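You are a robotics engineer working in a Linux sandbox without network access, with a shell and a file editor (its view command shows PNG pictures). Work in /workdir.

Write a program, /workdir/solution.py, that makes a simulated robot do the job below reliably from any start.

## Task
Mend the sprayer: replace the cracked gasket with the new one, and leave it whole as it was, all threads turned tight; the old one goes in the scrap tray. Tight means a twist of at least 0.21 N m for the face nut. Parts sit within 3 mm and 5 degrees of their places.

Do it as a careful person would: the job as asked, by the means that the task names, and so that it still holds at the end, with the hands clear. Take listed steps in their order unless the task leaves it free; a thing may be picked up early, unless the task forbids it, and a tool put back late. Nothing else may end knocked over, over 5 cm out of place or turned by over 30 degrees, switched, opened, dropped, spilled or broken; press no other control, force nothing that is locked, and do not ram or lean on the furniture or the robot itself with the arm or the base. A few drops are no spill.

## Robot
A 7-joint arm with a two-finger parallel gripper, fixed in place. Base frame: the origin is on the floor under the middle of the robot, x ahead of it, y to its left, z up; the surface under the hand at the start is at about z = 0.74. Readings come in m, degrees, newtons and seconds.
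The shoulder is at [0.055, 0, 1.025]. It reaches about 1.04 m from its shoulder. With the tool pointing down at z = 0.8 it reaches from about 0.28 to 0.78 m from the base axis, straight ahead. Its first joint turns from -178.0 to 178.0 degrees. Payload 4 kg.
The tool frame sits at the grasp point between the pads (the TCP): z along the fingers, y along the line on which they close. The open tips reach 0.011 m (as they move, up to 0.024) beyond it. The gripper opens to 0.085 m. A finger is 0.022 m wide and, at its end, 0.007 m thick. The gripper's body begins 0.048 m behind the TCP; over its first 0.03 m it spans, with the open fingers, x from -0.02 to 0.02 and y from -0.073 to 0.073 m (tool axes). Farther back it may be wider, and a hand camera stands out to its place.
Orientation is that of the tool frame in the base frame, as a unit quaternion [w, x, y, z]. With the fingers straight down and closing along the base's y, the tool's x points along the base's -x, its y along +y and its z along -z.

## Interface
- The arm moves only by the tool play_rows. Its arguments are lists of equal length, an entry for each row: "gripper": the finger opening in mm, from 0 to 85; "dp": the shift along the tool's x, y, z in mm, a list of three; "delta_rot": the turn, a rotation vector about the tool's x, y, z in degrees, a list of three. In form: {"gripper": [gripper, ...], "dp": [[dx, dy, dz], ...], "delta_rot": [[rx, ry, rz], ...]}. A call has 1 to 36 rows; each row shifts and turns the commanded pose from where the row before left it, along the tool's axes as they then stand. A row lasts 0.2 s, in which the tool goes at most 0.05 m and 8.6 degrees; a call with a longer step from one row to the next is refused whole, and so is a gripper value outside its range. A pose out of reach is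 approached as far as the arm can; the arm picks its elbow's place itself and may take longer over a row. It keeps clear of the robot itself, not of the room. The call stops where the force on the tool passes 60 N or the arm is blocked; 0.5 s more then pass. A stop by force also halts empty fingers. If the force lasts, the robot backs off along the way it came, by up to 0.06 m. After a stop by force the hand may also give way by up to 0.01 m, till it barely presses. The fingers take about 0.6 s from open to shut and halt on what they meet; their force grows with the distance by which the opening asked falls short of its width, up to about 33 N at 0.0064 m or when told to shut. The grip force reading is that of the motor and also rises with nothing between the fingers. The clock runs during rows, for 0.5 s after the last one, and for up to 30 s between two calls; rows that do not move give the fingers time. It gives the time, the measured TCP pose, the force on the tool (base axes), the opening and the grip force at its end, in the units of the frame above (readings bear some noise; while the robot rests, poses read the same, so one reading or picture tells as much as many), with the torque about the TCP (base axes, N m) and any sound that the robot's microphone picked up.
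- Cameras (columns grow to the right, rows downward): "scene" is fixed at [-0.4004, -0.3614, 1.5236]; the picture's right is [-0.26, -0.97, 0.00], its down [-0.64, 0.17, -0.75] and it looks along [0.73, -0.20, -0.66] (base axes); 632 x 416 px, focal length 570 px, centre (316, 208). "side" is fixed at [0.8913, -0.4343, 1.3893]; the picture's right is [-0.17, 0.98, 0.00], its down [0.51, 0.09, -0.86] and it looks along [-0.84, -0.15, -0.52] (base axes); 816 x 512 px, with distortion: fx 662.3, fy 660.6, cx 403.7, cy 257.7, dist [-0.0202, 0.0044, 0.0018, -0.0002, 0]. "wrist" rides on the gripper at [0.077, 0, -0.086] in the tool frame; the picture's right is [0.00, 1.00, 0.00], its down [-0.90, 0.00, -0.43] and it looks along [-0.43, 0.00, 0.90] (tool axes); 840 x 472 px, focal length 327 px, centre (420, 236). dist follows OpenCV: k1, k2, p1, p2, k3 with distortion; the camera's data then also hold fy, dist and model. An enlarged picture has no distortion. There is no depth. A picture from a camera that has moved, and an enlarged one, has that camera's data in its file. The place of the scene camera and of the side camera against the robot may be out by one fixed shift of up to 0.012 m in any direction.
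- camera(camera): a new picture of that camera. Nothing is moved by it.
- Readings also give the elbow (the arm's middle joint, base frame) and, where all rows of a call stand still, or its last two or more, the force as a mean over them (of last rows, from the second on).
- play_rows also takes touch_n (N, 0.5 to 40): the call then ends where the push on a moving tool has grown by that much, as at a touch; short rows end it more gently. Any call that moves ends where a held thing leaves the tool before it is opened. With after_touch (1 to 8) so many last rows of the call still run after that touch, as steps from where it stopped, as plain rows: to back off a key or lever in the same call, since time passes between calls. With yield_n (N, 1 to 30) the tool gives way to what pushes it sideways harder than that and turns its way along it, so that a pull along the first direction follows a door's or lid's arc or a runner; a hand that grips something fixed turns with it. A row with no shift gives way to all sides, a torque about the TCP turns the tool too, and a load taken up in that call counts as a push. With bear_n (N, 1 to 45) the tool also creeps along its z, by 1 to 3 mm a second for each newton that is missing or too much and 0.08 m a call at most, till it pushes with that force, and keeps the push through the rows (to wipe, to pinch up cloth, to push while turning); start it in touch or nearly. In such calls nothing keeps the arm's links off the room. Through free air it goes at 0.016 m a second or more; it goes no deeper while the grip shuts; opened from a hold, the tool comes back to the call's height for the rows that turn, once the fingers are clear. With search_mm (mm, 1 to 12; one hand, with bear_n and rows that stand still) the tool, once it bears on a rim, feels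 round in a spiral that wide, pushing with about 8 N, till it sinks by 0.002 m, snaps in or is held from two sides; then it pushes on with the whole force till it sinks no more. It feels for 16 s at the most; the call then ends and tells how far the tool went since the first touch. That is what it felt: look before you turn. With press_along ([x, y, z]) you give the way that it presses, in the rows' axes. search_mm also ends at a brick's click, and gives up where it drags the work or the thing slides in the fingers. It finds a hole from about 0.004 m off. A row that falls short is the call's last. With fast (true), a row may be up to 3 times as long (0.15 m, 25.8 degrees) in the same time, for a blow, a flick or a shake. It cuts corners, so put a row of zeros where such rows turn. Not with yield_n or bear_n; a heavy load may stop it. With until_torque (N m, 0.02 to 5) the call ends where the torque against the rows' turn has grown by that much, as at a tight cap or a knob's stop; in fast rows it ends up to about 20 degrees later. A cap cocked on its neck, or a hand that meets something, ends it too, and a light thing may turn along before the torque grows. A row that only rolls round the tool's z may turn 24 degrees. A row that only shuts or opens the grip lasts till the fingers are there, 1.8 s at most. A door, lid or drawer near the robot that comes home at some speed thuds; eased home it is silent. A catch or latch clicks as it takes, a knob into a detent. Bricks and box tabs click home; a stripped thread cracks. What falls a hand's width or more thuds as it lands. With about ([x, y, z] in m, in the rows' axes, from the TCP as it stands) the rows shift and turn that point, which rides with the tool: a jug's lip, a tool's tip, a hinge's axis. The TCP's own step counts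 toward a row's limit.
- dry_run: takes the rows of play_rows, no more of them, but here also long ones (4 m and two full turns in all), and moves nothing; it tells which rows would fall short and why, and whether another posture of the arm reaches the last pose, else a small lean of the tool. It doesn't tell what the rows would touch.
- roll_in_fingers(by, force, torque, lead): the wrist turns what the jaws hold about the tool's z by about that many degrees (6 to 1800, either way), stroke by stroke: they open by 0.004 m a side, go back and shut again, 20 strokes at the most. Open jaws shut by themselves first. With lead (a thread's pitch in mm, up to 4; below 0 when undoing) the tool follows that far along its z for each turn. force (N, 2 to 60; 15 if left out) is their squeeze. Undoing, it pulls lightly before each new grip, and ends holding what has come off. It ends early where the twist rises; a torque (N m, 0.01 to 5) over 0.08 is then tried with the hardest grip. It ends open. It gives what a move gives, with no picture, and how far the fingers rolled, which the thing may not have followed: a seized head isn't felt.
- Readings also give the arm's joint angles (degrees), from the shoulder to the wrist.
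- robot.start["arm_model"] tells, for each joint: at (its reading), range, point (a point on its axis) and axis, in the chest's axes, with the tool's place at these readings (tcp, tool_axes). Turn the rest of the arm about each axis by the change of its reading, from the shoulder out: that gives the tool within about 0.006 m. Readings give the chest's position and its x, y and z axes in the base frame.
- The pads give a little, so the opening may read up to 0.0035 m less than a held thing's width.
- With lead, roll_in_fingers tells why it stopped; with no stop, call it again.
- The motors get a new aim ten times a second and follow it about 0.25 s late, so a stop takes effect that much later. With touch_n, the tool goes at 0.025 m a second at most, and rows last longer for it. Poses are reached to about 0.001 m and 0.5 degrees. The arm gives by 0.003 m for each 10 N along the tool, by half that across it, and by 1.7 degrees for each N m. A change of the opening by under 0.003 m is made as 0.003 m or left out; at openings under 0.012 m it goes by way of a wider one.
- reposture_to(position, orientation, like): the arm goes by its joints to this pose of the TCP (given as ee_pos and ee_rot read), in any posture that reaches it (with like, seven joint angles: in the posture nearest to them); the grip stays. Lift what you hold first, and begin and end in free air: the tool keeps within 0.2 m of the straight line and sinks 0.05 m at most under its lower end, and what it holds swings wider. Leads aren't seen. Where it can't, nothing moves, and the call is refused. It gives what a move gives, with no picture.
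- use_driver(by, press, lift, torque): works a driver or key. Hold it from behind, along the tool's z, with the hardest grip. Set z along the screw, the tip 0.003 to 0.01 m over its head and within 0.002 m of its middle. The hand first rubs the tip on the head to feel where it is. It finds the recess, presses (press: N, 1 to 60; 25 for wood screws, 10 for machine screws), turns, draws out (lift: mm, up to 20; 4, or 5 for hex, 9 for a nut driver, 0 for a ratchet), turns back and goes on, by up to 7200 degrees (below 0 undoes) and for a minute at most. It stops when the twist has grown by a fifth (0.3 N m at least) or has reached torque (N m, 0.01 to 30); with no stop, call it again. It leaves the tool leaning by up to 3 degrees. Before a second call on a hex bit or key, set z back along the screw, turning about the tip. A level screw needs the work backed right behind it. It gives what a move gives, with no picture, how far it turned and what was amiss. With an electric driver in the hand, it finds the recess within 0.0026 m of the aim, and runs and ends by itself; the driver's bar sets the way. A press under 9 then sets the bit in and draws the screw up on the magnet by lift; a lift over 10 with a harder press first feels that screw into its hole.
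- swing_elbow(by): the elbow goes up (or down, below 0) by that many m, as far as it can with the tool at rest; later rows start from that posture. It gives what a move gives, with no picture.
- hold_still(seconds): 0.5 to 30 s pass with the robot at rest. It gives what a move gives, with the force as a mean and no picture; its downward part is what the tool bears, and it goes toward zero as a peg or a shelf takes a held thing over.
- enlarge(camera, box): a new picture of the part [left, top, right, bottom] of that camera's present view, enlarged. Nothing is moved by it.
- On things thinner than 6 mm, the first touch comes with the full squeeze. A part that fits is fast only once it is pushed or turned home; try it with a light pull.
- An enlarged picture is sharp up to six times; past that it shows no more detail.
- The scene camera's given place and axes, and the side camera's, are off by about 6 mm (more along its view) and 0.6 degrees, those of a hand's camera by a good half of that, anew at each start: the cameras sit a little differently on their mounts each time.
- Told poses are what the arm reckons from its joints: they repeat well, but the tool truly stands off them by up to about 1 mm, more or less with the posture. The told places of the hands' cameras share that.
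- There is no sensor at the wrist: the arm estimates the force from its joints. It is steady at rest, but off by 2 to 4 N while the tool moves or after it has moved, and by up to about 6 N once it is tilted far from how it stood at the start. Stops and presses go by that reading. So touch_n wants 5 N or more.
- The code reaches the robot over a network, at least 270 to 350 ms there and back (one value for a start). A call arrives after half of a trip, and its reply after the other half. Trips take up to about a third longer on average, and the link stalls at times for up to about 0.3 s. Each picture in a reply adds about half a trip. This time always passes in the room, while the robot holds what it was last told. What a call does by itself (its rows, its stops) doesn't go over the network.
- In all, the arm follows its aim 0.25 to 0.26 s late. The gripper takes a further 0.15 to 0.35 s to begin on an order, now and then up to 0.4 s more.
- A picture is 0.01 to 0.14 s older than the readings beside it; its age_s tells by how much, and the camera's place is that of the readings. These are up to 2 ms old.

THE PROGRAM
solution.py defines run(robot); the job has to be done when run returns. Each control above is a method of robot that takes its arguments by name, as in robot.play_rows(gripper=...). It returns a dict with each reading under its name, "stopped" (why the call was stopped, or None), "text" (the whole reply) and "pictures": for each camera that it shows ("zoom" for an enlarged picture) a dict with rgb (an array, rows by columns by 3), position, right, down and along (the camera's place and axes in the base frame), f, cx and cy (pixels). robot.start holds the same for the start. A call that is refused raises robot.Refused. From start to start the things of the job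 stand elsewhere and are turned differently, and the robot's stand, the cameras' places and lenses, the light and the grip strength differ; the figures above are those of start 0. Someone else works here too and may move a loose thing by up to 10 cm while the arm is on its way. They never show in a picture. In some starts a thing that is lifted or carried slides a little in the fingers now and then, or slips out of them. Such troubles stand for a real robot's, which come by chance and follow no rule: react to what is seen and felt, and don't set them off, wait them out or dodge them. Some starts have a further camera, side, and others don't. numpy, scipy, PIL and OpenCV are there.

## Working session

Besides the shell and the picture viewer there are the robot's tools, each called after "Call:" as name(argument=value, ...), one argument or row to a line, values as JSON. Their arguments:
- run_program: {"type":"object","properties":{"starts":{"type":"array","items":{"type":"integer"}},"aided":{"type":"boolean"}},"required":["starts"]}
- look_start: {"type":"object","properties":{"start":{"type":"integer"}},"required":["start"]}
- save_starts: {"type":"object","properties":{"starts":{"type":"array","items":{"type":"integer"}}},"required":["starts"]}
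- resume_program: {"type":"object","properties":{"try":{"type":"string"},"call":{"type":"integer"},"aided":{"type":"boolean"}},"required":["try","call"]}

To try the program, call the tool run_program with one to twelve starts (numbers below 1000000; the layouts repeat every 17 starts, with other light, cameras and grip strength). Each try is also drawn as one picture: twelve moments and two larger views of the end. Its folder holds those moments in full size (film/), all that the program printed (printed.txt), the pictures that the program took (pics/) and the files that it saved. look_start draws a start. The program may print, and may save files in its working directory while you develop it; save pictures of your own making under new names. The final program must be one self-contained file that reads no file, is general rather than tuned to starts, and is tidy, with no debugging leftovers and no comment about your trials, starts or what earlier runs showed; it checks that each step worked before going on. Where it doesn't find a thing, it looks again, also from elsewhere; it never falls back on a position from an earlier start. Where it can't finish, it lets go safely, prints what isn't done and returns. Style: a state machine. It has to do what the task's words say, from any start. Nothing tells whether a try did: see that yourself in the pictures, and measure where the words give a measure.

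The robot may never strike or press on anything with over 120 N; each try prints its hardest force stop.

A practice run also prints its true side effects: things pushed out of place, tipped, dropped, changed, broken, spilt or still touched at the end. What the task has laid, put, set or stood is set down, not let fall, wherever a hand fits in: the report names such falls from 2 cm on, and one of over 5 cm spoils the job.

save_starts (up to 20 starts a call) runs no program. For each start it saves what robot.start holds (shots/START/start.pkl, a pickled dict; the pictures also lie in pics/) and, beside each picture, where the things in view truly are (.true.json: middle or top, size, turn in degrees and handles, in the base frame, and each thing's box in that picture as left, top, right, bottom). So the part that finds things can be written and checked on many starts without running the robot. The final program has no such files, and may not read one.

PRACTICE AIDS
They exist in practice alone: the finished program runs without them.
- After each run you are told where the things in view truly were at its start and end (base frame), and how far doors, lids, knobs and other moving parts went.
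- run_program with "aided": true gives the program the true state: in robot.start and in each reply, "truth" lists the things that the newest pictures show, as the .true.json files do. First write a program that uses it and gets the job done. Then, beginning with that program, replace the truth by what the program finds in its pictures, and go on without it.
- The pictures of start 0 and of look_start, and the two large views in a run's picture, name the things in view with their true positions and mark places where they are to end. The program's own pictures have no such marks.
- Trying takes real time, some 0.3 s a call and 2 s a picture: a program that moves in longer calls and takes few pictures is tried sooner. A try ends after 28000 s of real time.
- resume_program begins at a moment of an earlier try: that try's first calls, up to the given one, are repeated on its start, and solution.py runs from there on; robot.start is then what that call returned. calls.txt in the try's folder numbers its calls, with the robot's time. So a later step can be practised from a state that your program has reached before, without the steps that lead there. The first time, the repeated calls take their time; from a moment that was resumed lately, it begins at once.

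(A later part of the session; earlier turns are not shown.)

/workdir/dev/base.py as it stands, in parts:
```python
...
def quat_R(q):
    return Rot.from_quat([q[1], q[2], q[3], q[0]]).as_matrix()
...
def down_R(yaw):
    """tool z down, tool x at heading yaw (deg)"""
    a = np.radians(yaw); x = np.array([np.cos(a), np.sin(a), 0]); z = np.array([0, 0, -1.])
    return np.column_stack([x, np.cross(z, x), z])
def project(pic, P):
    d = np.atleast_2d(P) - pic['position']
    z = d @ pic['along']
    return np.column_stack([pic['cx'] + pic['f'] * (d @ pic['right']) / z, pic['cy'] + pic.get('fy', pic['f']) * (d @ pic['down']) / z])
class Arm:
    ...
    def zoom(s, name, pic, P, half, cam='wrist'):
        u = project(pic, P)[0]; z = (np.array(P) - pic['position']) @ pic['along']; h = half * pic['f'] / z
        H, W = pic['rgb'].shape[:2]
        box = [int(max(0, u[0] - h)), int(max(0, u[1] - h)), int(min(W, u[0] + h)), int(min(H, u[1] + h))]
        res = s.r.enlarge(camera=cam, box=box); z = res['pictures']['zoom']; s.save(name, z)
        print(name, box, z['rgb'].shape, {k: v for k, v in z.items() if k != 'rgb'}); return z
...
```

Call:
run_program(
  starts=[0],
  aided=true,
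)

```text
start 0: the program ran to its end; ended at 325 s after 70 calls; force stops 0; side effects: sp nut is still touched; picture: runs/004_start0/film.png
truly, at the start (base frame, m): new gasket middle [0.174, -0.493, 0.76], turned -171.0 degrees; flow disc middle [0.3, -0.615, 0.852], turned -180.0 degrees; spray face middle [0.3, -0.615, 0.864], turned -180.0 degrees; face nut middle [0.3, -0.615, 0.878], turned -180.0 degrees; cracked gasket middle [0.3, -0.615, 0.844], turned -180.0 degrees; scrap top [0.08, -0.679, 0.744], turned 171.0 degrees
truly, at the end (base frame, m): new gasket middle [0.174, -0.493, 0.76], turned -171.0 degrees; flow disc middle [0.3, -0.615, 0.852], turned -180.0 degrees; spray face middle [0.3, -0.615, 0.864], turned -180.0 degrees; face nut middle [0.299, -0.615, 0.891], turned 7.0 degrees; cracked gasket middle [0.3, -0.615, 0.844], turned -180.0 degrees; scrap top [0.08, -0.679, 0.744], turned 171.0 degrees; gasket peg middle [0.174, -0.493, 0.753], turned -171.0 degrees; scrap tray middle [0.08, -0.679, 0.752], turned 171.0 degrees; leaflet middle [0.249, -0.9, 0.873], turned 179.0 degrees
 [0.3, -0.615, 0.883], 'size': [0.03, 0.03, 0.015], 'yaw': 179.0, 'tilt': 0, 'foot_top_z': [0.876, 0.891]}
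roll 263.7 [0.3, -0.6145, 0.9043] yaw 89.6 F [0.9, 0.4, -1.5] M [-0.07, 0.15, 0.11] gap 0.0449 0.1 stop None []
clock: 263.7
ee_pos: [0.3, -0.6145, 0.9043]
ee_rot: [0.004, 0.71, 0.705, 0.0]
ft_force: [0.9, 0.4, -1.5]
mean force: [0.9, 0.49, -1.5]
moment: [-0.07, 0.15, 0.11]
finger_gap: 0.0449
finger_force: 0.1
joint angles: [-74.5, 56.8, -17.7, 42.8, 14.7, 81.5, 152.0]
elbow: [0.1479, -0.3401, 1.2569]
chest position: [-0.0001, 0.0001, 1.0249]
chest axes: [[1.0, 0.0, 0.0], [0.0, 1.0, 0.0], [0.0, 0.0, 1.0]]
fingers rolled: -360.0
strokes: 3
{'name': 'face nut', 'centre': [0.3, -0.615, 0.884], 'size': [0.03, 0.03, 0.015], 'yaw': 178.0, 'tilt': 0, 'foot_top_z': [0.877, 0.892]}
roll 303.1 [0.2999, -0.6155, 0.9054] yaw 89.4 F [0.7, 0.4, -0.4] M [0.2, 0.16, 0.14] gap 0.0449 0.0 stop None []
clock: 303.1
ee_pos: [0.2999, -0.6155, 0.9054]
ee_rot: [0.001, 0.711, 0.703, 0.001]
ft_force: [0.7, 0.4, -0.4]
mean force: [0.75, 0.36, -0.43]
moment: [0.2, 0.16, 0.14]
finger_gap: 0.0449
finger_force: 0.0
joint angles: [-74.1, 57.2, -16.9, 41.7, 14.1, 82.5, 152.2]
elbow: [0.151, -0.341, 1.254]
chest position: [-0.0001, 0.0001, 1.0249]
chest axes: [[1.0, 0.0, 0.0], [0.0, 1.0, 0.0], [0.0, 0.0, 1.0]]
fingers rolled: -360.0
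strokes: 3
{'name': 'face nut', 'centre': [0.3, -0.615, 0.886], 'size': [0.03, 0.03, 0.015], 'yaw': 178.0, 'tilt': 0, 'foot_top_z': [0.878, 0.893]}
roll 323.7 [0.2991, -0.6146, 0.9108] yaw 99.2 F [2.6, 1.8, 0.0] M [-0.13, 0.34, -0.05] gap 0.03 32.8 stop it has come off its thread and is still held []
clock: 323.7
ee_pos: [0.2991, -0.6146, 0.9108]
ee_rot: [0.001, 0.648, 0.761, 0.003]
ft_force: [2.6, 1.8, 0.0]
moment: [-0.13, 0.34, -0.05]
finger_gap: 0.03
finger_force: 32.8
joint angles: [-74.7, 57.1, -18.7, 41.2, 15.5, 83.3, 161.7]
elbow: [0.1471, -0.3411, 1.2549]
chest position: [-0.0001, 0.0001, 1.0249]
chest axes: [[1.0, 0.0, 0.0], [0.0, 1.0, 0.0], [0.0, 0.0, 1.0]]
fingers rolled: -190.0
strokes: 2
stopped: it has come off its thread and is still held
{'name': 'face nut', 'centre': [0.299, -0.615, 0.891], 'size': [0.03, 0.03, 0.015], 'yaw': 7.0, 'tilt': 0, 'foot_top_z': [0.883, 0.898]}
z3 [318, 170, 520, 371] (472, 840, 3) {'position': array([ 0.2871, -0.5391,  0.9964]), 'right': array([0.9869, 0.1613, 0.0058]), 'down': array([ 0.1432, -0.8911,  0.4308]), 'along': array([ 0.0747, -0.4243, -0.9024]), 'f': 767.6, 'cx': 422.3, 'cy': 155.0, 'age_s': 0.045}
```

```bash
cd /workdir/runs/004_start0 && grep -v -E '^(chest|elbow|ee_rot|clock|ee_pos|ft_force|moment|finger_)' printed.txt | cut -c1-330
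```

```text
move 3.9 [0.3293, -0.48, 0.9506] yaw -90.2 F [2.5, -1.0, -0.4] M [0.0, 0.47, 0.22] gap 0.0852 0.0 stop None []
joint angles: [-63.0, 37.2, -4.0, 71.5, 2.4, 71.5, -31.1]
joints allow a turn about the tool's z of: [180.0, -240.0]
move 6.3 [0.3308, -0.4809, 0.8] yaw -90.2 F [-0.7, -1.6, 0.3] M [0.17, -0.11, 0.04] gap 0.0852 0.1 stop None []
jaws 7.5 [0.3307, -0.4809, 0.7999] yaw -90.2 F [-0.8, -1.7, 0.3] M [0.18, -0.12, 0.07] gap 0.0852 0.0 stop None []
jaws 8.8 [0.3307, -0.4809, 0.7999] yaw -90.2 F [-0.8, -1.7, 0.4] M [0.18, -0.13, 0.04] gap 0.0852 0.0 stop None []
jaws 10.0 [0.3307, -0.4809, 0.7999] yaw -90.2 F [-0.7, -1.7, 0.4] M [0.17, -0.11, 0.04] gap 0.0852 0.1 stop None []
corr 11.0 [0.3301, -0.4797, 0.8] yaw -89.7 F [0.2, -1.5, 1.0] M [0.12, -0.06, 0.07] gap 0.0852 0.1 stop None []
corr 12.1 [0.3299, -0.4797, 0.8002] yaw -90.2 F [0.6, -0.7, 1.5] M [0.07, 0.11, 0.09] gap 0.0852 0.1 stop None []
corr 13.1 [0.3294, -0.4808, 0.7999] yaw -90.2 F [0.8, -1.3, 2.0] M [0.18, 0.16, 0.08] gap 0.0852 0.0 stop None []
corr 14.1 [0.3301, -0.48, 0.8002] yaw -89.8 F [1.3, -0.9, 2.0] M [0.19, 0.17, 0.01] gap 0.0852 0.0 stop None []
d0.0005 15.2 [0.3312, -0.48, 0.8003] yaw -89.9 F [1.4, -0.5, 2.5] M [0.08, 0.25, 0.07] gap 0.0852 0.1 stop None []
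d0.0005 16.2 [0.3312, -0.4797, 0.8] yaw -89.8 F [1.4, -0.4, 2.5] M [0.13, 0.28, 0.12] gap 0.0852 0.0 stop None []
d0.0005 17.2 [0.3312, -0.4797, 0.8] yaw -89.8 F [1.4, -0.4, 2.5] M [0.12, 0.27, 0.11] gap 0.0852 0.2 stop None []
d0.0005 18.3 [0.3323, -0.48, 0.8] yaw -89.8 F [1.3, -0.7, 2.3] M [0.14, 0.22, 0.1] gap 0.0852 0.1 stop None []
d-0.0005 19.3 [0.3322, -0.48, 0.8] yaw -89.8 F [1.3, -0.7, 2.3] M [0.18, 0.22, 0.1] gap 0.0852 0.1 stop None []
d-0.0005 20.3 [0.3312, -0.4799, 0.7999] yaw -89.9 F [0.8, -1.0, 2.3] M [0.23, 0.14, 0.07] gap 0.0852 0.1 stop None []
d-0.0005 21.4 [0.3313, -0.4799, 0.8] yaw -89.8 F [0.8, -1.0, 2.2] M [0.24, 0.14, 0.08] gap 0.0852 0.0 stop None []
d-0.0005 22.4 [0.3303, -0.4795, 0.7999] yaw -89.9 F [1.0, -0.3, 2.5] M [0.3, 0.14, -0.01] gap 0.0852 0.1 stop None []
d0.002 23.5 [0.3323, -0.4801, 0.8] yaw -89.8 F [1.3, -0.5, 2.6] M [0.14, 0.25, -0.02] gap 0.0852 0.0 stop None []
d-0.002 24.5 [0.3301, -0.4797, 0.8003] yaw -89.8 F [2.0, 0.0, 2.0] M [0.01, 0.27, 0.03] gap 0.0852 0.1 stop None []
jaws 26.2 [0.3302, -0.4796, 0.8003] yaw -89.8 F [2.1, 0.0, 1.9] M [0.01, 0.29, 0.01] gap 0.0852 0.1 stop None []
move 27.3 [0.3306, -0.4799, 0.7748] yaw -89.8 F [1.5, -1.2, 0.0] M [0.1, 0.29, 0.16] gap 0.0852 0.2 stop None []
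touch85 31.0 [0.3302, -0.4801, 0.7506] yaw -89.9 F [1.6, 0.8, 0.7] M [-0.09, 0.34, 0.2] gap 0.0852 0.4 stop stopped in row 15: the force on the tool changed by as much as was asked; the commanded pose now lies on the row's line, as far along as the tool got []
['elbow: [0.2089, -0.2969, 1.2839]', "joints allow a turn about the tool's z of: [190.0, -250.0]", 'chest position: [-0.0001, 0.0001, 1.0249]', 'chest axes: [[1.0, 0.0, 0.0], [0.0, 1.0, 0.0], [0.0, 0.0, 1.0]]', "stopped in row 15: the force on the tool changed by as much as was asked; the commanded pose now lies on the row's lin
still 32.4 [0.3303, -0.4801, 0.7506] yaw -89.9 F [1.6, 0.7, 0.8] M [-0.09, 0.31, 0.22] gap 0.0852 0.4 stop None []
move 34.2 [0.33, -0.4797, 0.7792] yaw -89.9 F [2.8, 0.2, 1.5] M [-0.16, 0.35, 0.09] gap 0.0852 0.0 stop None []
free 35.5 [0.33, -0.4797, 0.7793] yaw -89.9 F [2.7, 0.2, 1.5] M [-0.15, 0.34, 0.08] gap 0.0852 0.0 stop None []
jaws 37.7 [0.33, -0.4797, 0.7793] yaw -89.9 F [2.8, 0.2, 1.5] M [-0.15, 0.34, 0.09] gap 0.0583 0.0 stop None []
move 39.5 [0.3299, -0.4799, 0.7759] yaw -89.8 F [1.7, 0.4, 0.5] M [-0.09, 0.26, 0.13] gap 0.0583 0.0 stop None []
touch58 42.5 [0.3302, -0.4802, 0.7591] yaw -89.9 F [0.4, 0.4, 2.1] M [-0.12, 0.01, 0.32] gap 0.0583 0.1 stop stopped in row 11: the force on the tool changed by as much as was asked; the commanded pose now lies on the row's line, as far along as the tool got []
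['elbow: [0.2081, -0.293, 1.2879]', "joints allow a turn about the tool's z of: [190.0, -250.0]", 'chest position: [-0.0001, 0.0001, 1.0249]', 'chest axes: [[1.0, 0.0, 0.0], [0.0, 1.0, 0.0], [0.0, 0.0, 1.0]]', "stopped in row 11: the force on the tool changed by as much as was asked; the commanded pose now lies on the row's line
still 43.9 [0.3303, -0.4802, 0.7591] yaw -89.9 F [0.5, 0.3, 1.9] M [-0.12, 0.02, 0.33] gap 0.0583 0.2 stop None []
move 45.0 [0.3294, -0.479, 0.7792] yaw -90.4 F [0.8, 0.6, 1.8] M [0.01, 0.11, 0.08] gap 0.0583 0.0 stop None []
free 46.3 [0.3298, -0.4793, 0.7796] yaw -90.3 F [0.7, 0.6, 1.9] M [0.0, 0.11, 0.09] gap 0.0583 0.2 stop None []
jaws 48.1 [0.3298, -0.4793, 0.7796] yaw -90.3 F [0.8, 0.6, 1.8] M [0.01, 0.1, 0.08] gap 0.0473 0.0 stop None []
move 49.1 [0.3299, -0.4803, 0.7756] yaw -89.8 F [2.2, 0.5, 1.5] M [-0.11, 0.22, 0.23] gap 0.0473 0.2 stop None []
touch47 52.1 [0.3299, -0.4808, 0.7613] yaw -89.8 F [2.0, 1.2, 0.9] M [-0.11, 0.25, 0.2] gap 0.0473 0.1 stop stopped in row 11: the force on the tool changed by as much as was asked; the commanded pose now lies on the row's line, as far along as the tool got []
['elbow: [0.208, -0.2921, 1.2891]', "joints allow a turn about the tool's z of: [190.0, -250.0]", 'chest position: [-0.0001, 0.0001, 1.0249]', 'chest axes: [[1.0, 0.0, 0.0], [0.0, 1.0, 0.0], [0.0, 0.0, 1.0]]', "stopped in row 11: the force on the tool changed by as much as was asked; the commanded pose now lies on the row's line
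still 53.4 [0.3299, -0.4808, 0.7613] yaw -89.8 F [2.1, 1.1, 0.7] M [-0.12, 0.25, 0.21] gap 0.0473 0.0 stop None []
move 54.5 [0.3296, -0.4795, 0.7796] yaw -89.8 F [2.2, 1.6, -1.8] M [-0.16, 0.35, 0.1] gap 0.0473 0.1 stop None []
free 55.8 [0.3297, -0.4798, 0.7796] yaw -89.8 F [2.2, 1.6, -1.6] M [-0.14, 0.35, 0.08] gap 0.0473 0.1 stop None []
jaws 57.9 [0.3297, -0.4798, 0.7797] yaw -89.8 F [2.1, 1.6, -1.6] M [-0.15, 0.36, 0.08] gap 0.0304 0.2 stop None []
move 58.9 [0.3304, -0.4793, 0.7754] yaw -89.8 F [3.6, 0.9, 0.4] M [-0.21, 0.54, 0.12] gap 0.0304 0.1 stop None []
touch30 61.8 [0.3303, -0.48, 0.7633] yaw -89.8 F [1.8, 0.6, 0.2] M [-0.01, 0.25, 0.19] gap 0.0304 0.3 stop stopped in row 10: the force on the tool changed by as much as was asked; the commanded pose now lies on the row's line, as far along as the tool got []
['elbow: [0.2079, -0.29, 1.2921]', "joints allow a turn about the tool's z of: [190.0, -250.0]", 'chest position: [-0.0001, 0.0001, 1.0249]', 'chest axes: [[1.0, 0.0, 0.0], [0.0, 1.0, 0.0], [0.0, 0.0, 1.0]]', "stopped in row 10: the force on the tool changed by as much as was asked; the commanded pose now lies on the row's line,
still 63.1 [0.3306, -0.4801, 0.7633] yaw -89.8 F [2.0, 0.5, -0.2] M [-0.01, 0.25, 0.2] gap 0.0304 0.0 stop None []
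move 64.2 [0.3295, -0.4803, 0.7799] yaw -89.9 F [0.8, 1.4, -0.2] M [-0.21, 0.11, 0.07] gap 0.0304 0.1 stop None []
free 65.5 [0.3296, -0.4804, 0.7796] yaw -89.8 F [0.9, 1.4, 0.0] M [-0.21, 0.12, 0.06] gap 0.0304 0.0 stop None []
move 68.1 [0.3299, -0.4794, 0.9491] yaw -89.8 F [1.6, 0.3, -0.5] M [0.02, 0.31, 0.22] gap 0.0504 0.1 stop None []
move 70.5 [0.2995, -0.6151, 0.9519] yaw -90.3 F [1.6, 1.7, -1.6] M [-0.37, 0.33, 0.2] gap 0.0504 0.1 stop None []
move 71.7 [0.3005, -0.6143, 0.897] yaw -90.2 F [0.7, 0.9, 1.9] M [-0.12, 0.12, 0.2] gap 0.0504 0.1 stop None []
move 72.8 [0.2997, -0.6155, 0.8975] yaw -90.3 F [0.4, 1.9, 0.7] M [-0.15, 0.1, 0.08] gap 0.0504 0.0 stop None []
z1 [311, 180, 530, 399] (472, 840, 3) {'position': array([ 0.2997, -0.692 ,  0.9833]), 'right': array([-1.    ,  0.003 , -0.0029]), 'down': array([0.0015, 0.9057, 0.4239]), 'along': array([ 0.004 ,  0.4239, -0.9057]), 'f': 704.5, 'cx': 418.9, 'cy': 120.7, 'age_s': 0.046}
free 75.0 [0.2998, -0.6153, 0.8973] yaw -90.3 F [0.5, 1.9, 0.8] M [-0.16, 0.11, 0.08] gap 0.0504 0.0 stop None []
jaws 77.1 [0.3001, -0.6154, 0.8974] yaw -90.2 F [2.2, 1.5, 0.6] M [-0.15, 0.11, 0.06] gap 0.03 29.0 stop None []
gripped 78.4 [0.3001, -0.6154, 0.8974] yaw -90.2 F [2.5, 1.5, 0.7] M [-0.14, 0.11, 0.06] gap 0.03 28.8 stop None []
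z2 [312, 180, 530, 399] (472, 840, 3) {'position': array([ 0.3001, -0.692 ,  0.9835]), 'right': array([-1.    ,  0.0029, -0.0029]), 'down': array([0.0014, 0.9058, 0.4236]), 'along': array([ 0.0039,  0.4236, -0.9058]), 'f': 704.5, 'cx': 417.8, 'cy': 120.7, 'age_s': 0.037}
roll 107.8 [0.3003, -0.6148, 0.8988] yaw 90.2 F [1.8, 1.2, -1.1] M [-0.18, 0.34, 0.02] gap 0.0449 0.0 stop None []
mean force: [1.78, 1.24, -1.2]
joint angles: [-76.9, 59.0, -26.9, 41.5, 22.9, 83.3, 149.4]
fingers rolled: -360.0
strokes: 3
{'name': 'face nut', 'centre': [0.3, -0.615, 0.879], 'size': [0.03, 0.03, 0.015], 'yaw': -180.0, 'tilt': 0, 'foot_top_z': [0.872, 0.887]}
roll 146.7 [0.3002, -0.6145, 0.9007] yaw 90.2 F [0.3, -0.9, 0.5] M [0.17, -0.04, 0.01] gap 0.0449 0.0 stop None []
mean force: [0.3, -0.95, 0.5]
joint angles: [-75.2, 58.3, -21.9, 41.2, 18.9, 83.2, 150.9]
fingers rolled: -360.0
strokes: 3
{'name': 'face nut', 'centre': [0.3, -0.615, 0.881], 'size': [0.03, 0.03, 0.015], 'yaw': 180.0, 'tilt': 0, 'foot_top_z': [0.873, 0.888]}
roll 185.5 [0.3001, -0.6153, 0.9022] yaw 89.8 F [0.9, -0.4, 0.0] M [0.06, 0.25, 0.0] gap 0.0449 0.0 stop None []
mean force: [0.96, -0.43, -0.05]
joint angles: [-74.6, 57.8, -19.3, 41.6, 16.5, 82.6, 151.6]
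fingers rolled: -360.0
strokes: 3
{'name': 'face nut', 'centre': [0.3, -0.615, 0.882], 'size': [0.03, 0.03, 0.015], 'yaw': 179.0, 'tilt': 0, 'foot_top_z': [0.874, 0.889]}
roll 224.5 [0.3001, -0.6145, 0.9033] yaw 89.7 F [0.9, -1.0, -1.9] M [0.22, -0.11, 0.09] gap 0.0449 0.1 stop None []
mean force: [0.95, -1.0, -1.89]
joint angles: [-74.5, 57.0, -18.2, 42.8, 15.5, 81.6, 151.7]
fingers rolled: -360.0
strokes: 3
{'name': 'face nut', 'centre': [0.3, -0.615, 0.883], 'size': [0.03, 0.03, 0.015], 'yaw': 179.0, 'tilt': 0, 'foot_top_z': [0.876, 0.891]}
roll 263.7 [0.3, -0.6145, 0.9043] yaw 89.6 F [0.9, 0.4, -1.5] M [-0.07, 0.15, 0.11] gap 0.0449 0.1 stop None []
mean force: [0.9, 0.49, -1.5]
joint angles: [-74.5, 56.8, -17.7, 42.8, 14.7, 81.5, 152.0]
fingers rolled: -360.0
strokes: 3
{'name': 'face nut', 'centre': [0.3, -0.615, 0.884], 'size': [0.03, 0.03, 0.015], 'yaw': 178.0, 'tilt': 0, 'foot_top_z': [0.877, 0.892]}
roll 303.1 [0.2999, -0.6155, 0.9054] yaw 89.4 F [0.7, 0.4, -0.4] M [0.2, 0.16, 0.14] gap 0.0449 0.0 stop None []
mean force: [0.75, 0.36, -0.43]
joint angles: [-74.1, 57.2, -16.9, 41.7, 14.1, 82.5, 152.2]
fingers rolled: -360.0
strokes: 3
{'name': 'face nut', 'centre': [0.3, -0.615, 0.886], 'size': [0.03, 0.03, 0.015], 'yaw': 178.0, 'tilt': 0, 'foot_top_z': [0.878, 0.893]}
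roll 323.7 [0.2991, -0.6146, 0.9108] yaw 99.2 F [2.6, 1.8, 0.0] M [-0.13, 0.34, -0.05] gap 0.03 32.8 stop it has come off its thread and is still held []
joint angles: [-74.7, 57.1, -18.7, 41.2, 15.5, 83.3, 161.7]
fingers rolled: -190.0
strokes: 2
stopped: it has come off its thread and is still held
{'name': 'face nut', 'centre': [0.299, -0.615, 0.891], 'size': [0.03, 0.03, 0.015], 'yaw': 7.0, 'tilt': 0, 'foot_top_z': [0.883, 0.898]}
z3 [318, 170, 520, 371] (472, 840, 3) {'position': array([ 0.2871, -0.5391,  0.9964]), 'right': array([0.9869, 0.1613, 0.0058]), 'down': array([ 0.1432, -0.8911,  0.4308]), 'along': array([ 0.0747, -0.4243, -0.9024]), 'f': 767.6, 'cx': 422.3, 'cy': 155.0, 'age_s': 0.045}
```

```bash
cd /workdir/runs/004_start0 && cat > /workdir/dev/mont.py <<'EOF'
import sys,cv2,numpy as np
# usage: mont.py cols width files...
cols=int(sys.argv[1]); w=int(sys.argv[2]); ims=[]
for f in sys.argv[3:]:
    im=cv2.imread(f)
    if im is None: print('missing',f); continue
    h=int(w*0.5625); s=min(w/im.shape[1],h/im.shape[0]); r=cv2.resize(im,None,fx=s,fy=s,interpolation=cv2.INTER_AREA if s<1 else cv2.INTER_CUBIC)
    c=np.zeros((h,w,3),np.uint8); c[:min(h,r.shape[0]),:min(w,r.shape[1])]=r[:h,:w]
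    cv2.putText(c,f[-34:-4],(4,16),0,0.5,(0,0,0),3); cv2.putText(c,f[-34:-4],(4,16),0,0.5,(255,255,255),1); ims.append(c)
while len(ims)%cols: ims.append(np.zeros_like(ims[0]))
cv2.imwrite('/tmp/a.png',np.vstack([np.hstack(ims[i:i+cols]) for i in range(0,len(ims),cols)]))
EOF
python3 /workdir/dev/mont.py 2 700 w1.png z1.png z2.png z3.png; tail -5 calls.txt
```

```text
66 303.5 s camera
67 323.7 s roll_in_fingers
68 324.0 s camera
69 324.5 s camera
70 325.1 s enlarge
```

View /tmp/a.png

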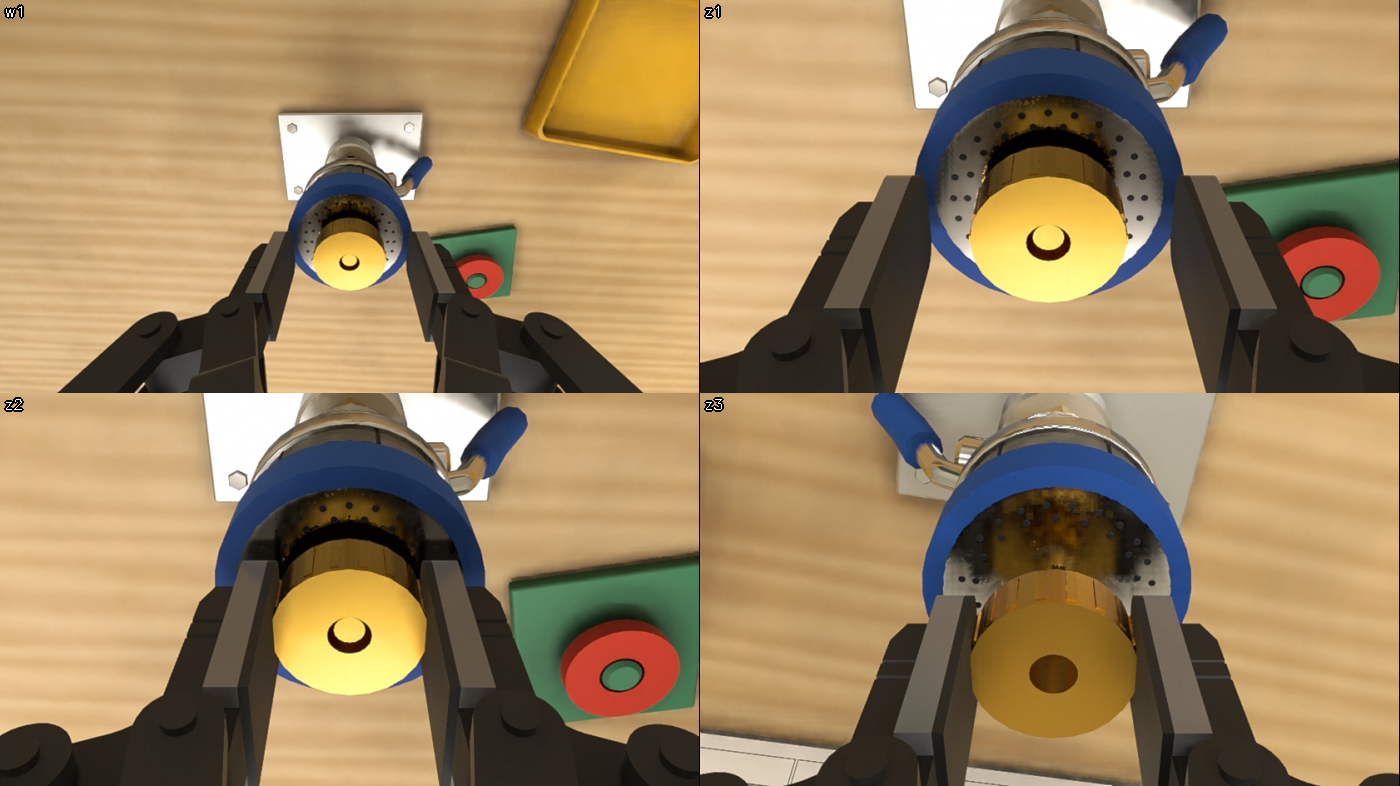

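```bash
cd /workdir && cat > dev/base2.py <<'EOF'
def tip(g):
    return 0.011 + np.sqrt(0.0575**2 - (0.037 - (0.085 - g) / 2)**2) - 0.044
class Arm2(Arm):
    def upd(s, res, tag='', sync=True):
        p0, R0 = s.p, s.R
        s.last = res
        s.mp = np.array(res['ee_pos']); s.mR = quat_R(res['ee_rot'])
        print(tag, res.get('clock'), res.get('ee_pos'), 'yaw %.1f tilt %.1f' % (np.degrees(np.arctan2(s.mR[1,0], s.mR[0,0])), np.degrees(np.arccos(min(1,-s.mR[2,2])))), 'F', res.get('ft_force'), 'M', res.get('moment'), 'gap', res.get('finger_gap'), res.get('finger_force'), '|', ' / '.join(l for l in res['text'].split('\n') if not l.startswith(('clock','ee_','ft_','moment','finger_','joint','elbow','chest','mean'))))
        if sync: s.p, s.R = s.mp, s.mR
        return res
    def move(s, p, R=None, grip=None, step=0.04, rstep=8, hold=0, tag='move', **kw):
        if grip is not None: s.grip = grip
        R = s.R if R is None else R
        p = np.array(p, float)
        rv = Rot.from_matrix(s.R.T @ R).as_rotvec()
        n = int(max(1, np.ceil(np.linalg.norm(p - s.p) / step), np.ceil(np.degrees(np.linalg.norm(rv)) / rstep)))
        n = min(n, 36 - hold)
        dps, Rc = [], s.R
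        for i in range(n):
            dps.append((Rc.T @ (p - s.p) / n * 1000).tolist()); Rc = Rc @ Rot.from_rotvec(rv / n).as_matrix()
        res = s.r.play_rows(gripper=[s.grip] * (n + hold), dp=dps + [[0, 0, 0]] * hold, delta_rot=[np.degrees(rv / n).tolist()] * n + [[0, 0, 0]] * hold, **kw)
        s.upd(res, tag)
        if not res['stopped'] and np.linalg.norm(s.mp - p) < 0.004:
            s.p = (s.mp + p) / 2; s.R = R @ Rot.from_rotvec(Rot.from_matrix(R.T @ s.mR).as_rotvec() / 2).as_matrix()
        return res
    def jaws(s, g, n=3):
        s.grip = g
        return s.upd(s.r.play_rows(gripper=[g] * n, dp=[[0, 0, 0]] * n, delta_rot=[[0, 0, 0]] * n), 'jaws', sync=False)
    def save(s, name, pic):
        d = dict(pic); d['p'] = getattr(s,'mp',s.p); d['R'] = getattr(s,'mR',s.R); d['gap']=s.last['finger_gap']
        cv2.imwrite(name + '.png', pic['rgb'][..., ::-1]); pickle.dump(d, open(name + '.pkl', 'wb'))
    def z(s, name, P, half=0.045):
        pic = dict(position=s.mp + s.mR @ [0.077,0,-0.086], right=s.mR @ [0,1,0], down=s.mR @ [-0.9022,0,-0.4314], along=s.mR @ [-0.4314,0,0.9022], f=326.9, cx=420, cy=236)
        u = project(pic, P)[0]; z = (np.array(P) - pic['position']) @ pic['along']; h = half * pic['f'] / z
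        box = [int(max(0, u[0] - h)), int(max(0, u[1] - h)), int(min(840, u[0] + h)), int(min(472, u[1] + h))]
        res = s.r.enlarge(camera='wrist', box=box); s.save(name, res['pictures']['zoom'])
        print('   ', name, [(t['name'], t.get('centre'), t['yaw'], t.get('tilt')) for t in res.get('truth', [])])
EOF
cat > dev/e4.py <<'EOF'
def run(robot):
    A = Arm2(robot); A.grip = 0
    S = np.array([0.3, -0.615]); G = np.array([0.174, -0.493]); T = np.array([0.08,-0.679])
    Y = down_R(-90)
    park = dict(nut=[0.42,-0.52], face=[0.42,-0.62], disc=[0.31,-0.47])
    A.move([*S, 0.94]); A.move([*S,0.94], down_R(5)); A.move([*S,0.94], Y); A.z('nut_held', [*S,0.92])
    A.move([*park['nut'], 0.94], Y); A.move([*park['nut'], 0.775], Y)
    A.move([*park['nut'], 0.755], Y, step=0.002, touch_n=6, tag='set'); A.jaws(45); A.move([*park['nut'], 0.80], Y); A.z('nut_table', [*park['nut'],0.755])
    A.move([*park['nut'], 0.94], Y)
    for name, d, z0, z1 in [('face',0.058,0.857,0.871),('disc',0.047,0.848,0.857),('old',0.052,0.840,0.848)]:
        A.move([*S,0.93], Y, grip=d*1000+16); A.z(name+'_stem', [*S,z1])
        A.move([*S, z0+0.0015+tip(d)], Y); A.z(name+'_pre', [*S,z1])
        A.jaws(0); A.z(name+'_grip', [*S,z1])
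        A.move([*S, 0.925], Y, step=0.006, tag='lift'); A.z(name+'_held', [*S,0.91])
        xy = park.get(name, T)
        A.move([*xy, 0.925], Y); A.move([*xy, 0.78], Y)
        A.move([*xy, 0.75], Y, step=0.002, touch_n=6, tag='set'); A.jaws(d*1000+12); A.move([*xy, 0.81], Y); A.z(name+'_table', [*xy,0.75])
        A.move([*xy, 0.93], Y)
    A.move([*S,0.93], Y, grip=70); A.z('bare_stem', [*S,0.86])
    A.move([*S,0.93], down_R(0)); A.z('bare_stem2', [*S,0.86])
    A.zoom('bare_side', robot.camera(camera='side')['pictures']['side'], [*S,0.85], 0.05, 'side')
    A.move([*G,0.93], Y); A.move([*G,0.757+tip(0.052)], Y); A.jaws(0); A.z('new_grip', [*G,0.764])
    A.move([*G,0.93], Y, step=0.02); A.move([*S,0.925], Y); A.z('new_held', [*S,0.91])
EOF
cat dev/base.py dev/base2.py dev/e4.py > solution.py
```

```text
(no output)
```

Call:
resume_program(
  try="004_start0",
  call=67,
  aided=true,
)

```text
start 0: the program ran to its end; ended at 434 s after 69 calls; force stops 0; side effects: sp gasket is still touched; picture: runs/005_start0/film.png
truly, at the start (base frame, m): new gasket middle [0.174, -0.493, 0.76], turned -171.0 degrees; flow disc middle [0.3, -0.615, 0.852], turned -180.0 degrees; spray face middle [0.3, -0.615, 0.864], turned -180.0 degrees; face nut middle [0.3, -0.615, 0.878], turned -180.0 degrees; cracked gasket middle [0.3, -0.615, 0.844], turned -180.0 degrees; scrap top [0.08, -0.679, 0.744], turned 171.0 degrees
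truly, at the end (base frame, m): new gasket middle [0.3, -0.616, 0.907], turned -170.0 degrees; flow disc middle [0.31, -0.47, 0.744], turned 180.0 degrees; spray face middle [0.42, -0.62, 0.747], turned 180.0 degrees; face nut middle [0.42, -0.519, 0.747], turned 178.0 degrees; cracked gasket middle [0.08, -0.679, 0.748], turned 180.0 degrees; scrap top [0.08, -0.68, 0.744], turned 171.0 degrees; gasket peg middle [0.174, -0.493, 0.753], turned -171.0 degrees; scrap tray middle [0.08, -0.68, 0.752], turned 171.0 degrees; leaflet middle [0.249, -0.9, 0.873], turned 179.0 degrees
, ('cracked gasket', [0.08, -0.679, 0.748], 180.0, 0), ('scrap', None, 171.0, None), ('gasket peg', [0.174, -0.493, 0.753], -171.0, 0), ('scrap tray', [0.08, -0.68, 0.752], 171.0, 0), ('leaflet', [0.249, -0.9, 0.873], 179.0, 0)]
move 419.6 [0.3002, -0.6148, 0.9286] yaw 0.3 tilt 0.1 F [0.5, 0.9, 0.1] M [-0.17, 0.14, 0.17] gap 0.0701 0.1 | 
    bare_stem2 [('new gasket', [0.174, -0.493, 0.76], -171.0, 0), ('flow disc', [0.31, -0.47, 0.744], 180.0, 0), ('spray face', [0.42, -0.62, 0.747], 180.0, 0), ('face nut', [0.42, -0.519, 0.747], 178.0, 0), ('cracked gasket', [0.08, -0.679, 0.748], 180.0, 0), ('scrap', None, 171.0, None), ('gasket peg', [0.174, -0.493, 0.753], -171.0, 0), ('scrap tray', [0.08, -0.68, 0.752], 171.0, 0), ('leaflet', [0.249, -0.9, 0.873], 179.0, 0)]
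bare_side [300, 335, 382, 418] (510, 816, 3) {'position': array([ 0.8913, -0.4343,  1.3893]), 'right': array([-0.1728,  0.985 ,  0.    ]), 'down': array([ 0.5082,  0.0892, -0.8566]), 'along': array([-0.8437, -0.148 , -0.516 ]), 'f': 4054.7, 'cx': 792.1, 'cy': -474.3, 'age_s': 0.027}
move 424.4 [0.1745, -0.493, 0.9307] yaw -90.2 tilt 0.2 F [2.5, 0.8, -1.6] M [-0.1, 0.36, -0.01] gap 0.0701 0.0 | 
move 426.1 [0.1743, -0.4924, 0.7775] yaw -89.9 tilt 0.2 F [1.2, -2.1, 1.6] M [0.21, 0.14, -0.06] gap 0.0701 0.0 | 
jaws 428.9 [0.1742, -0.4919, 0.7778] yaw -89.9 tilt 0.2 F [1.2, -1.1, 2.0] M [0.27, 0.13, -0.06] gap 0.0512 32.7 | 
    new_grip [('new gasket', [0.174, -0.493, 0.76], -170.0, 1), ('flow disc', [0.31, -0.47, 0.744], 180.0, 0), ('spray face', [0.42, -0.62, 0.747], 180.0, 0), ('face nut', [0.42, -0.519, 0.747], 178.0, 0), ('cracked gasket', [0.08, -0.679, 0.748], 180.0, 0), ('scrap', None, 171.0, None), ('gasket peg', [0.174, -0.493, 0.753], -171.0, 0), ('scrap tray', [0.08, -0.68, 0.752], 171.0, 0), ('leaflet', [0.249, -0.9, 0.873], 179.0, 0)]
move 431.9 [0.175, -0.4928, 0.9303] yaw -89.9 tilt 0.1 F [1.1, -0.3, -1.4] M [-0.21, 0.3, 0.2] gap 0.0512 32.8 | 
move 433.7 [0.2994, -0.6155, 0.9245] yaw -90.0 tilt 0.4 F [2.0, 0.9, -0.3] M [-0.34, 0.44, 0.02] gap 0.0512 32.4 | 
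    new_held [('new gasket', [0.3, -0.616, 0.907], -170.0, 1), ('flow disc', [0.31, -0.47, 0.744], 180.0, 0), ('spray face', [0.42, -0.62, 0.747], 180.0, 0), ('face nut', [0.42, -0.519, 0.747], 178.0, 0), ('cracked gasket', [0.08, -0.679, 0.748], 180.0, 0), ('scrap', None, 171.0, None), ('gasket peg', [0.174, -0.493, 0.753], -171.0, 0), ('scrap tray', [0.08, -0.68, 0.752], 171.0, 0), ('leaflet', [0.249, -0.9, 0.873], 179.0, 0)]
```

```bash
cd /workdir/runs/005* && cut -c1-260 printed.txt | sed 's/the force on the tool changed by as much as was asked.*/TOUCH/' | grep -v '^move'; python3 /workdir/dev/mont.py 4 480 nut_held.png nut_table.png face_stem.png face_held.png face_table.png disc_stem.png disc_held.png disc_table.png old_stem.png old_grip.png old_held.png old_table.png bare_stem.png bare_stem2.png bare_side.png new_held.png
```

```text
    nut_held [('new gasket', [0.174, -0.493, 0.76], -171.0, 0), ('flow disc', [0.3, -0.615, 0.852], -180.0, 0), ('spray face', [0.3, -0.615, 0.864], -180.0, 0), ('face nut', [0.3, -0.615, 0.92], 178.0, 0), ('cracked gasket', [0.3, -0.615, 0.844], -180.0, 0), (
set 337.8 [0.42, -0.5193, 0.7674] yaw -90.0 tilt 0.2 F [0.0, -0.1, 0.0] M [0.04, -0.12, 0.21] gap 0.03 32.5 | stopped in row 8: TOUCH
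jaws 339.6 [0.4201, -0.5194, 0.7674] yaw -90.0 tilt 0.2 F [0.2, -0.4, -0.2] M [0.03, -0.11, 0.2] gap 0.0449 0.1 | 
    nut_table [('new gasket', [0.174, -0.493, 0.76], -171.0, 0), ('flow disc', [0.3, -0.615, 0.852], -180.0, 0), ('spray face', [0.3, -0.615, 0.864], -180.0, 0), ('face nut', [0.42, -0.519, 0.747], 178.0, 0), ('cracked gasket', [0.3, -0.615, 0.844], -180.0, 0)
    face_stem [('new gasket', [0.174, -0.493, 0.76], -171.0, 0), ('flow disc', [0.3, -0.615, 0.852], -180.0, 0), ('spray face', [0.3, -0.615, 0.864], -180.0, 0), ('face nut', [0.42, -0.519, 0.747], 178.0, 0), ('cracked gasket', [0.3, -0.615, 0.844], -180.0, 0)
    face_pre [('new gasket', [0.174, -0.493, 0.76], -171.0, 0), ('flow disc', [0.3, -0.615, 0.852], -180.0, 0), ('spray face', [0.3, -0.615, 0.864], -180.0, 0), ('face nut', [0.42, -0.519, 0.747], 178.0, 0), ('cracked gasket', [0.3, -0.615, 0.844], -180.0, 0),
jaws 349.2 [0.3, -0.6157, 0.8783] yaw -90.1 tilt 0.3 F [1.4, -0.1, 1.2] M [-0.06, 0.31, 0.16] gap 0.058 32.3 | 
    face_grip [('new gasket', [0.174, -0.493, 0.76], -171.0, 0), ('flow disc', [0.3, -0.615, 0.852], -180.0, 0), ('spray face', [0.3, -0.615, 0.864], -180.0, 0), ('face nut', [0.42, -0.519, 0.747], 178.0, 0), ('cracked gasket', [0.3, -0.615, 0.844], -180.0, 0)
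lift 352.1 [0.3002, -0.6155, 0.9252] yaw -90.1 tilt 0.2 F [0.7, 0.2, -1.3] M [0.1, 0.0, 0.02] gap 0.058 32.8 | 
    face_held [('new gasket', [0.174, -0.493, 0.76], -171.0, 0), ('flow disc', [0.3, -0.615, 0.852], -180.0, 0), ('spray face', [0.3, -0.615, 0.911], -180.0, 0), ('face nut', [0.42, -0.519, 0.747], 178.0, 0), ('cracked gasket', [0.3, -0.615, 0.844], -180.0, 0)
set 361.0 [0.4199, -0.6202, 0.7613] yaw -90.2 tilt 0.2 F [2.3, -0.5, 0.1] M [-0.03, 0.41, 0.18] gap 0.058 33.0 | stopped in row 13: TOUCH
jaws 363.6 [0.4197, -0.6202, 0.7603] yaw -90.3 tilt 0.2 F [1.9, 0.3, -0.5] M [-0.16, 0.35, 0.25] gap 0.0701 0.0 | 
    face_table [('new gasket', [0.174, -0.493, 0.76], -171.0, 0), ('flow disc', [0.3, -0.615, 0.852], -180.0, 0), ('spray face', [0.42, -0.62, 0.747], 180.0, 0), ('face nut', [0.42, -0.519, 0.747], 178.0, 0), ('cracked gasket', [0.3, -0.615, 0.844], -180.0, 0)
    disc_stem [('new gasket', [0.174, -0.493, 0.76], -171.0, 0), ('flow disc', [0.3, -0.615, 0.852], -180.0, 0), ('spray face', [0.42, -0.62, 0.747], 180.0, 0), ('face nut', [0.42, -0.519, 0.747], 178.0, 0), ('cracked gasket', [0.3, -0.615, 0.844], -180.0, 0),
    disc_pre [('new gasket', [0.174, -0.493, 0.76], -171.0, 0), ('flow disc', [0.3, -0.615, 0.852], -180.0, 0), ('spray face', [0.42, -0.62, 0.747], 180.0, 0), ('face nut', [0.42, -0.519, 0.747], 178.0, 0), ('cracked gasket', [0.3, -0.615, 0.844], -180.0, 0), 
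jaws 376.4 [0.2995, -0.6151, 0.8716] yaw -89.7 tilt 0.0 F [0.1, 0.3, 0.9] M [-0.05, -0.02, -0.03] gap 0.0468 32.6 | 
    disc_grip [('new gasket', [0.174, -0.493, 0.76], -171.0, 0), ('flow disc', [0.3, -0.615, 0.853], 180.0, 0), ('spray face', [0.42, -0.62, 0.747], 180.0, 0), ('face nut', [0.42, -0.519, 0.747], 178.0, 0), ('cracked gasket', [0.3, -0.615, 0.844], -180.0, 0), 
lift 379.5 [0.3, -0.6158, 0.9251] yaw -90.2 tilt 0.1 F [1.7, -0.5, 0.3] M [-0.13, 0.38, 0.16] gap 0.0468 32.7 | 
    disc_held [('new gasket', [0.174, -0.493, 0.76], -171.0, 0), ('flow disc', [0.3, -0.615, 0.906], 179.0, 0), ('spray face', [0.42, -0.62, 0.747], 180.0, 0), ('face nut', [0.42, -0.519, 0.747], 178.0, 0), ('cracked gasket', [0.3, -0.615, 0.844], -180.0, 0), 
set 386.6 [0.3099, -0.4702, 0.7635] yaw -89.7 tilt 0.2 F [2.2, 0.2, -0.7] M [0.0, 0.15, 0.13] gap 0.0468 32.5 | stopped in row 12: TOUCH
jaws 388.2 [0.3103, -0.4692, 0.7636] yaw -89.7 tilt 0.2 F [1.9, -0.1, -1.1] M [-0.14, 0.11, 0.02] gap 0.0588 0.0 | 
    disc_table [('new gasket', [0.174, -0.493, 0.76], -171.0, 0), ('flow disc', [0.31, -0.47, 0.744], 180.0, 0), ('spray face', [0.42, -0.62, 0.747], 180.0, 0), ('face nut', [0.42, -0.519, 0.747], 178.0, 0), ('cracked gasket', [0.3, -0.615, 0.844], -180.0, 0),
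    old_stem [('new gasket', [0.174, -0.493, 0.76], -171.0, 0), ('flow disc', [0.31, -0.47, 0.744], 180.0, 0), ('spray face', [0.42, -0.62, 0.747], 180.0, 0), ('face nut', [0.42, -0.519, 0.747], 178.0, 0), ('cracked gasket', [0.3, -0.615, 0.844], -180.0, 0), (
    old_pre [('new gasket', [0.174, -0.493, 0.76], -171.0, 0), ('flow disc', [0.31, -0.47, 0.744], 180.0, 0), ('spray face', [0.42, -0.62, 0.747], 180.0, 0), ('face nut', [0.42, -0.519, 0.747], 178.0, 0), ('cracked gasket', [0.3, -0.615, 0.844], -180.0, 0), ('
jaws 398.0 [0.3, -0.615, 0.8625] yaw -89.7 tilt 0.2 F [2.8, -0.5, 4.0] M [0.09, 0.53, 0.03] gap 0.052 33.4 | 
    old_grip [('new gasket', [0.174, -0.493, 0.76], -171.0, 0), ('flow disc', [0.31, -0.47, 0.744], 180.0, 0), ('spray face', [0.42, -0.62, 0.747], 180.0, 0), ('face nut', [0.42, -0.519, 0.747], 178.0, 0), ('cracked gasket', [0.3, -0.615, 0.844], -180.0, 0), (
lift 401.5 [0.2995, -0.6151, 0.9248] yaw -89.8 tilt 0.1 F [0.1, -1.5, -1.8] M [0.32, 0.13, 0.02] gap 0.052 32.9 | 
    old_held [('new gasket', [0.174, -0.493, 0.76], -171.0, 0), ('flow disc', [0.31, -0.47, 0.744], 180.0, 0), ('spray face', [0.42, -0.62, 0.747], 180.0, 0), ('face nut', [0.42, -0.519, 0.747], 178.0, 0), ('cracked gasket', [0.3, -0.615, 0.906], -180.0, 0), (
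set 408.5 [0.0805, -0.68, 0.7665] yaw -90.2 tilt 0.2 F [0.8, 1.4, 0.2] M [-0.18, -0.03, 0.25] gap 0.052 32.8 | stopped in row 10: TOUCH
jaws 410.3 [0.0807, -0.6791, 0.7667] yaw -90.2 tilt 0.3 F [1.1, 1.5, -0.6] M [-0.39, -0.04, 0.28] gap 0.064 0.0 | 
    old_table [('new gasket', [0.174, -0.493, 0.76], -171.0, 0), ('flow disc', [0.31, -0.47, 0.744], 180.0, 0), ('spray face', [0.42, -0.62, 0.747], 180.0, 0), ('face nut', [0.42, -0.519, 0.747], 178.0, 0), ('cracked gasket', [0.08, -0.679, 0.748], 180.0, 0), 
    bare_stem [('new gasket', [0.174, -0.493, 0.76], -171.0, 0), ('flow disc', [0.31, -0.47, 0.744], 180.0, 0), ('spray face', [0.42, -0.62, 0.747], 180.0, 0), ('face nut', [0.42, -0.519, 0.747], 178.0, 0), ('cracked gasket', [0.08, -0.679, 0.748], 180.0, 0), 
    bare_stem2 [('new gasket', [0.174, -0.493, 0.76], -171.0, 0), ('flow disc', [0.31, -0.47, 0.744], 180.0, 0), ('spray face', [0.42, -0.62, 0.747], 180.0, 0), ('face nut', [0.42, -0.519, 0.747], 178.0, 0), ('cracked gasket', [0.08, -0.679, 0.748], 180.0, 0),
bare_side [300, 335, 382, 418] (510, 816, 3) {'position': array([ 0.8913, -0.4343,  1.3893]), 'right': array([-0.1728,  0.985 ,  0.    ]), 'down': array([ 0.5082,  0.0892, -0.8566]), 'along': array([-0.8437, -0.148 , -0.516 ]), 'f': 4054.7, 'cx': 792.1, 'cy': 
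jaws 428.9 [0.1742, -0.4919, 0.7778] yaw -89.9 tilt 0.2 F [1.2, -1.1, 2.0] M [0.27, 0.13, -0.06] gap 0.0512 32.7 | 
    new_grip [('new gasket', [0.174, -0.493, 0.76], -170.0, 1), ('flow disc', [0.31, -0.47, 0.744], 180.0, 0), ('spray face', [0.42, -0.62, 0.747], 180.0, 0), ('face nut', [0.42, -0.519, 0.747], 178.0, 0), ('cracked gasket', [0.08, -0.679, 0.748], 180.0, 0), (
    new_held [('new gasket', [0.3, -0.616, 0.907], -170.0, 1), ('flow disc', [0.31, -0.47, 0.744], 180.0, 0), ('spray face', [0.42, -0.62, 0.747], 180.0, 0), ('face nut', [0.42, -0.519, 0.747], 178.0, 0), ('cracked gasket', [0.08, -0.679, 0.748], 180.0, 0), ('
```

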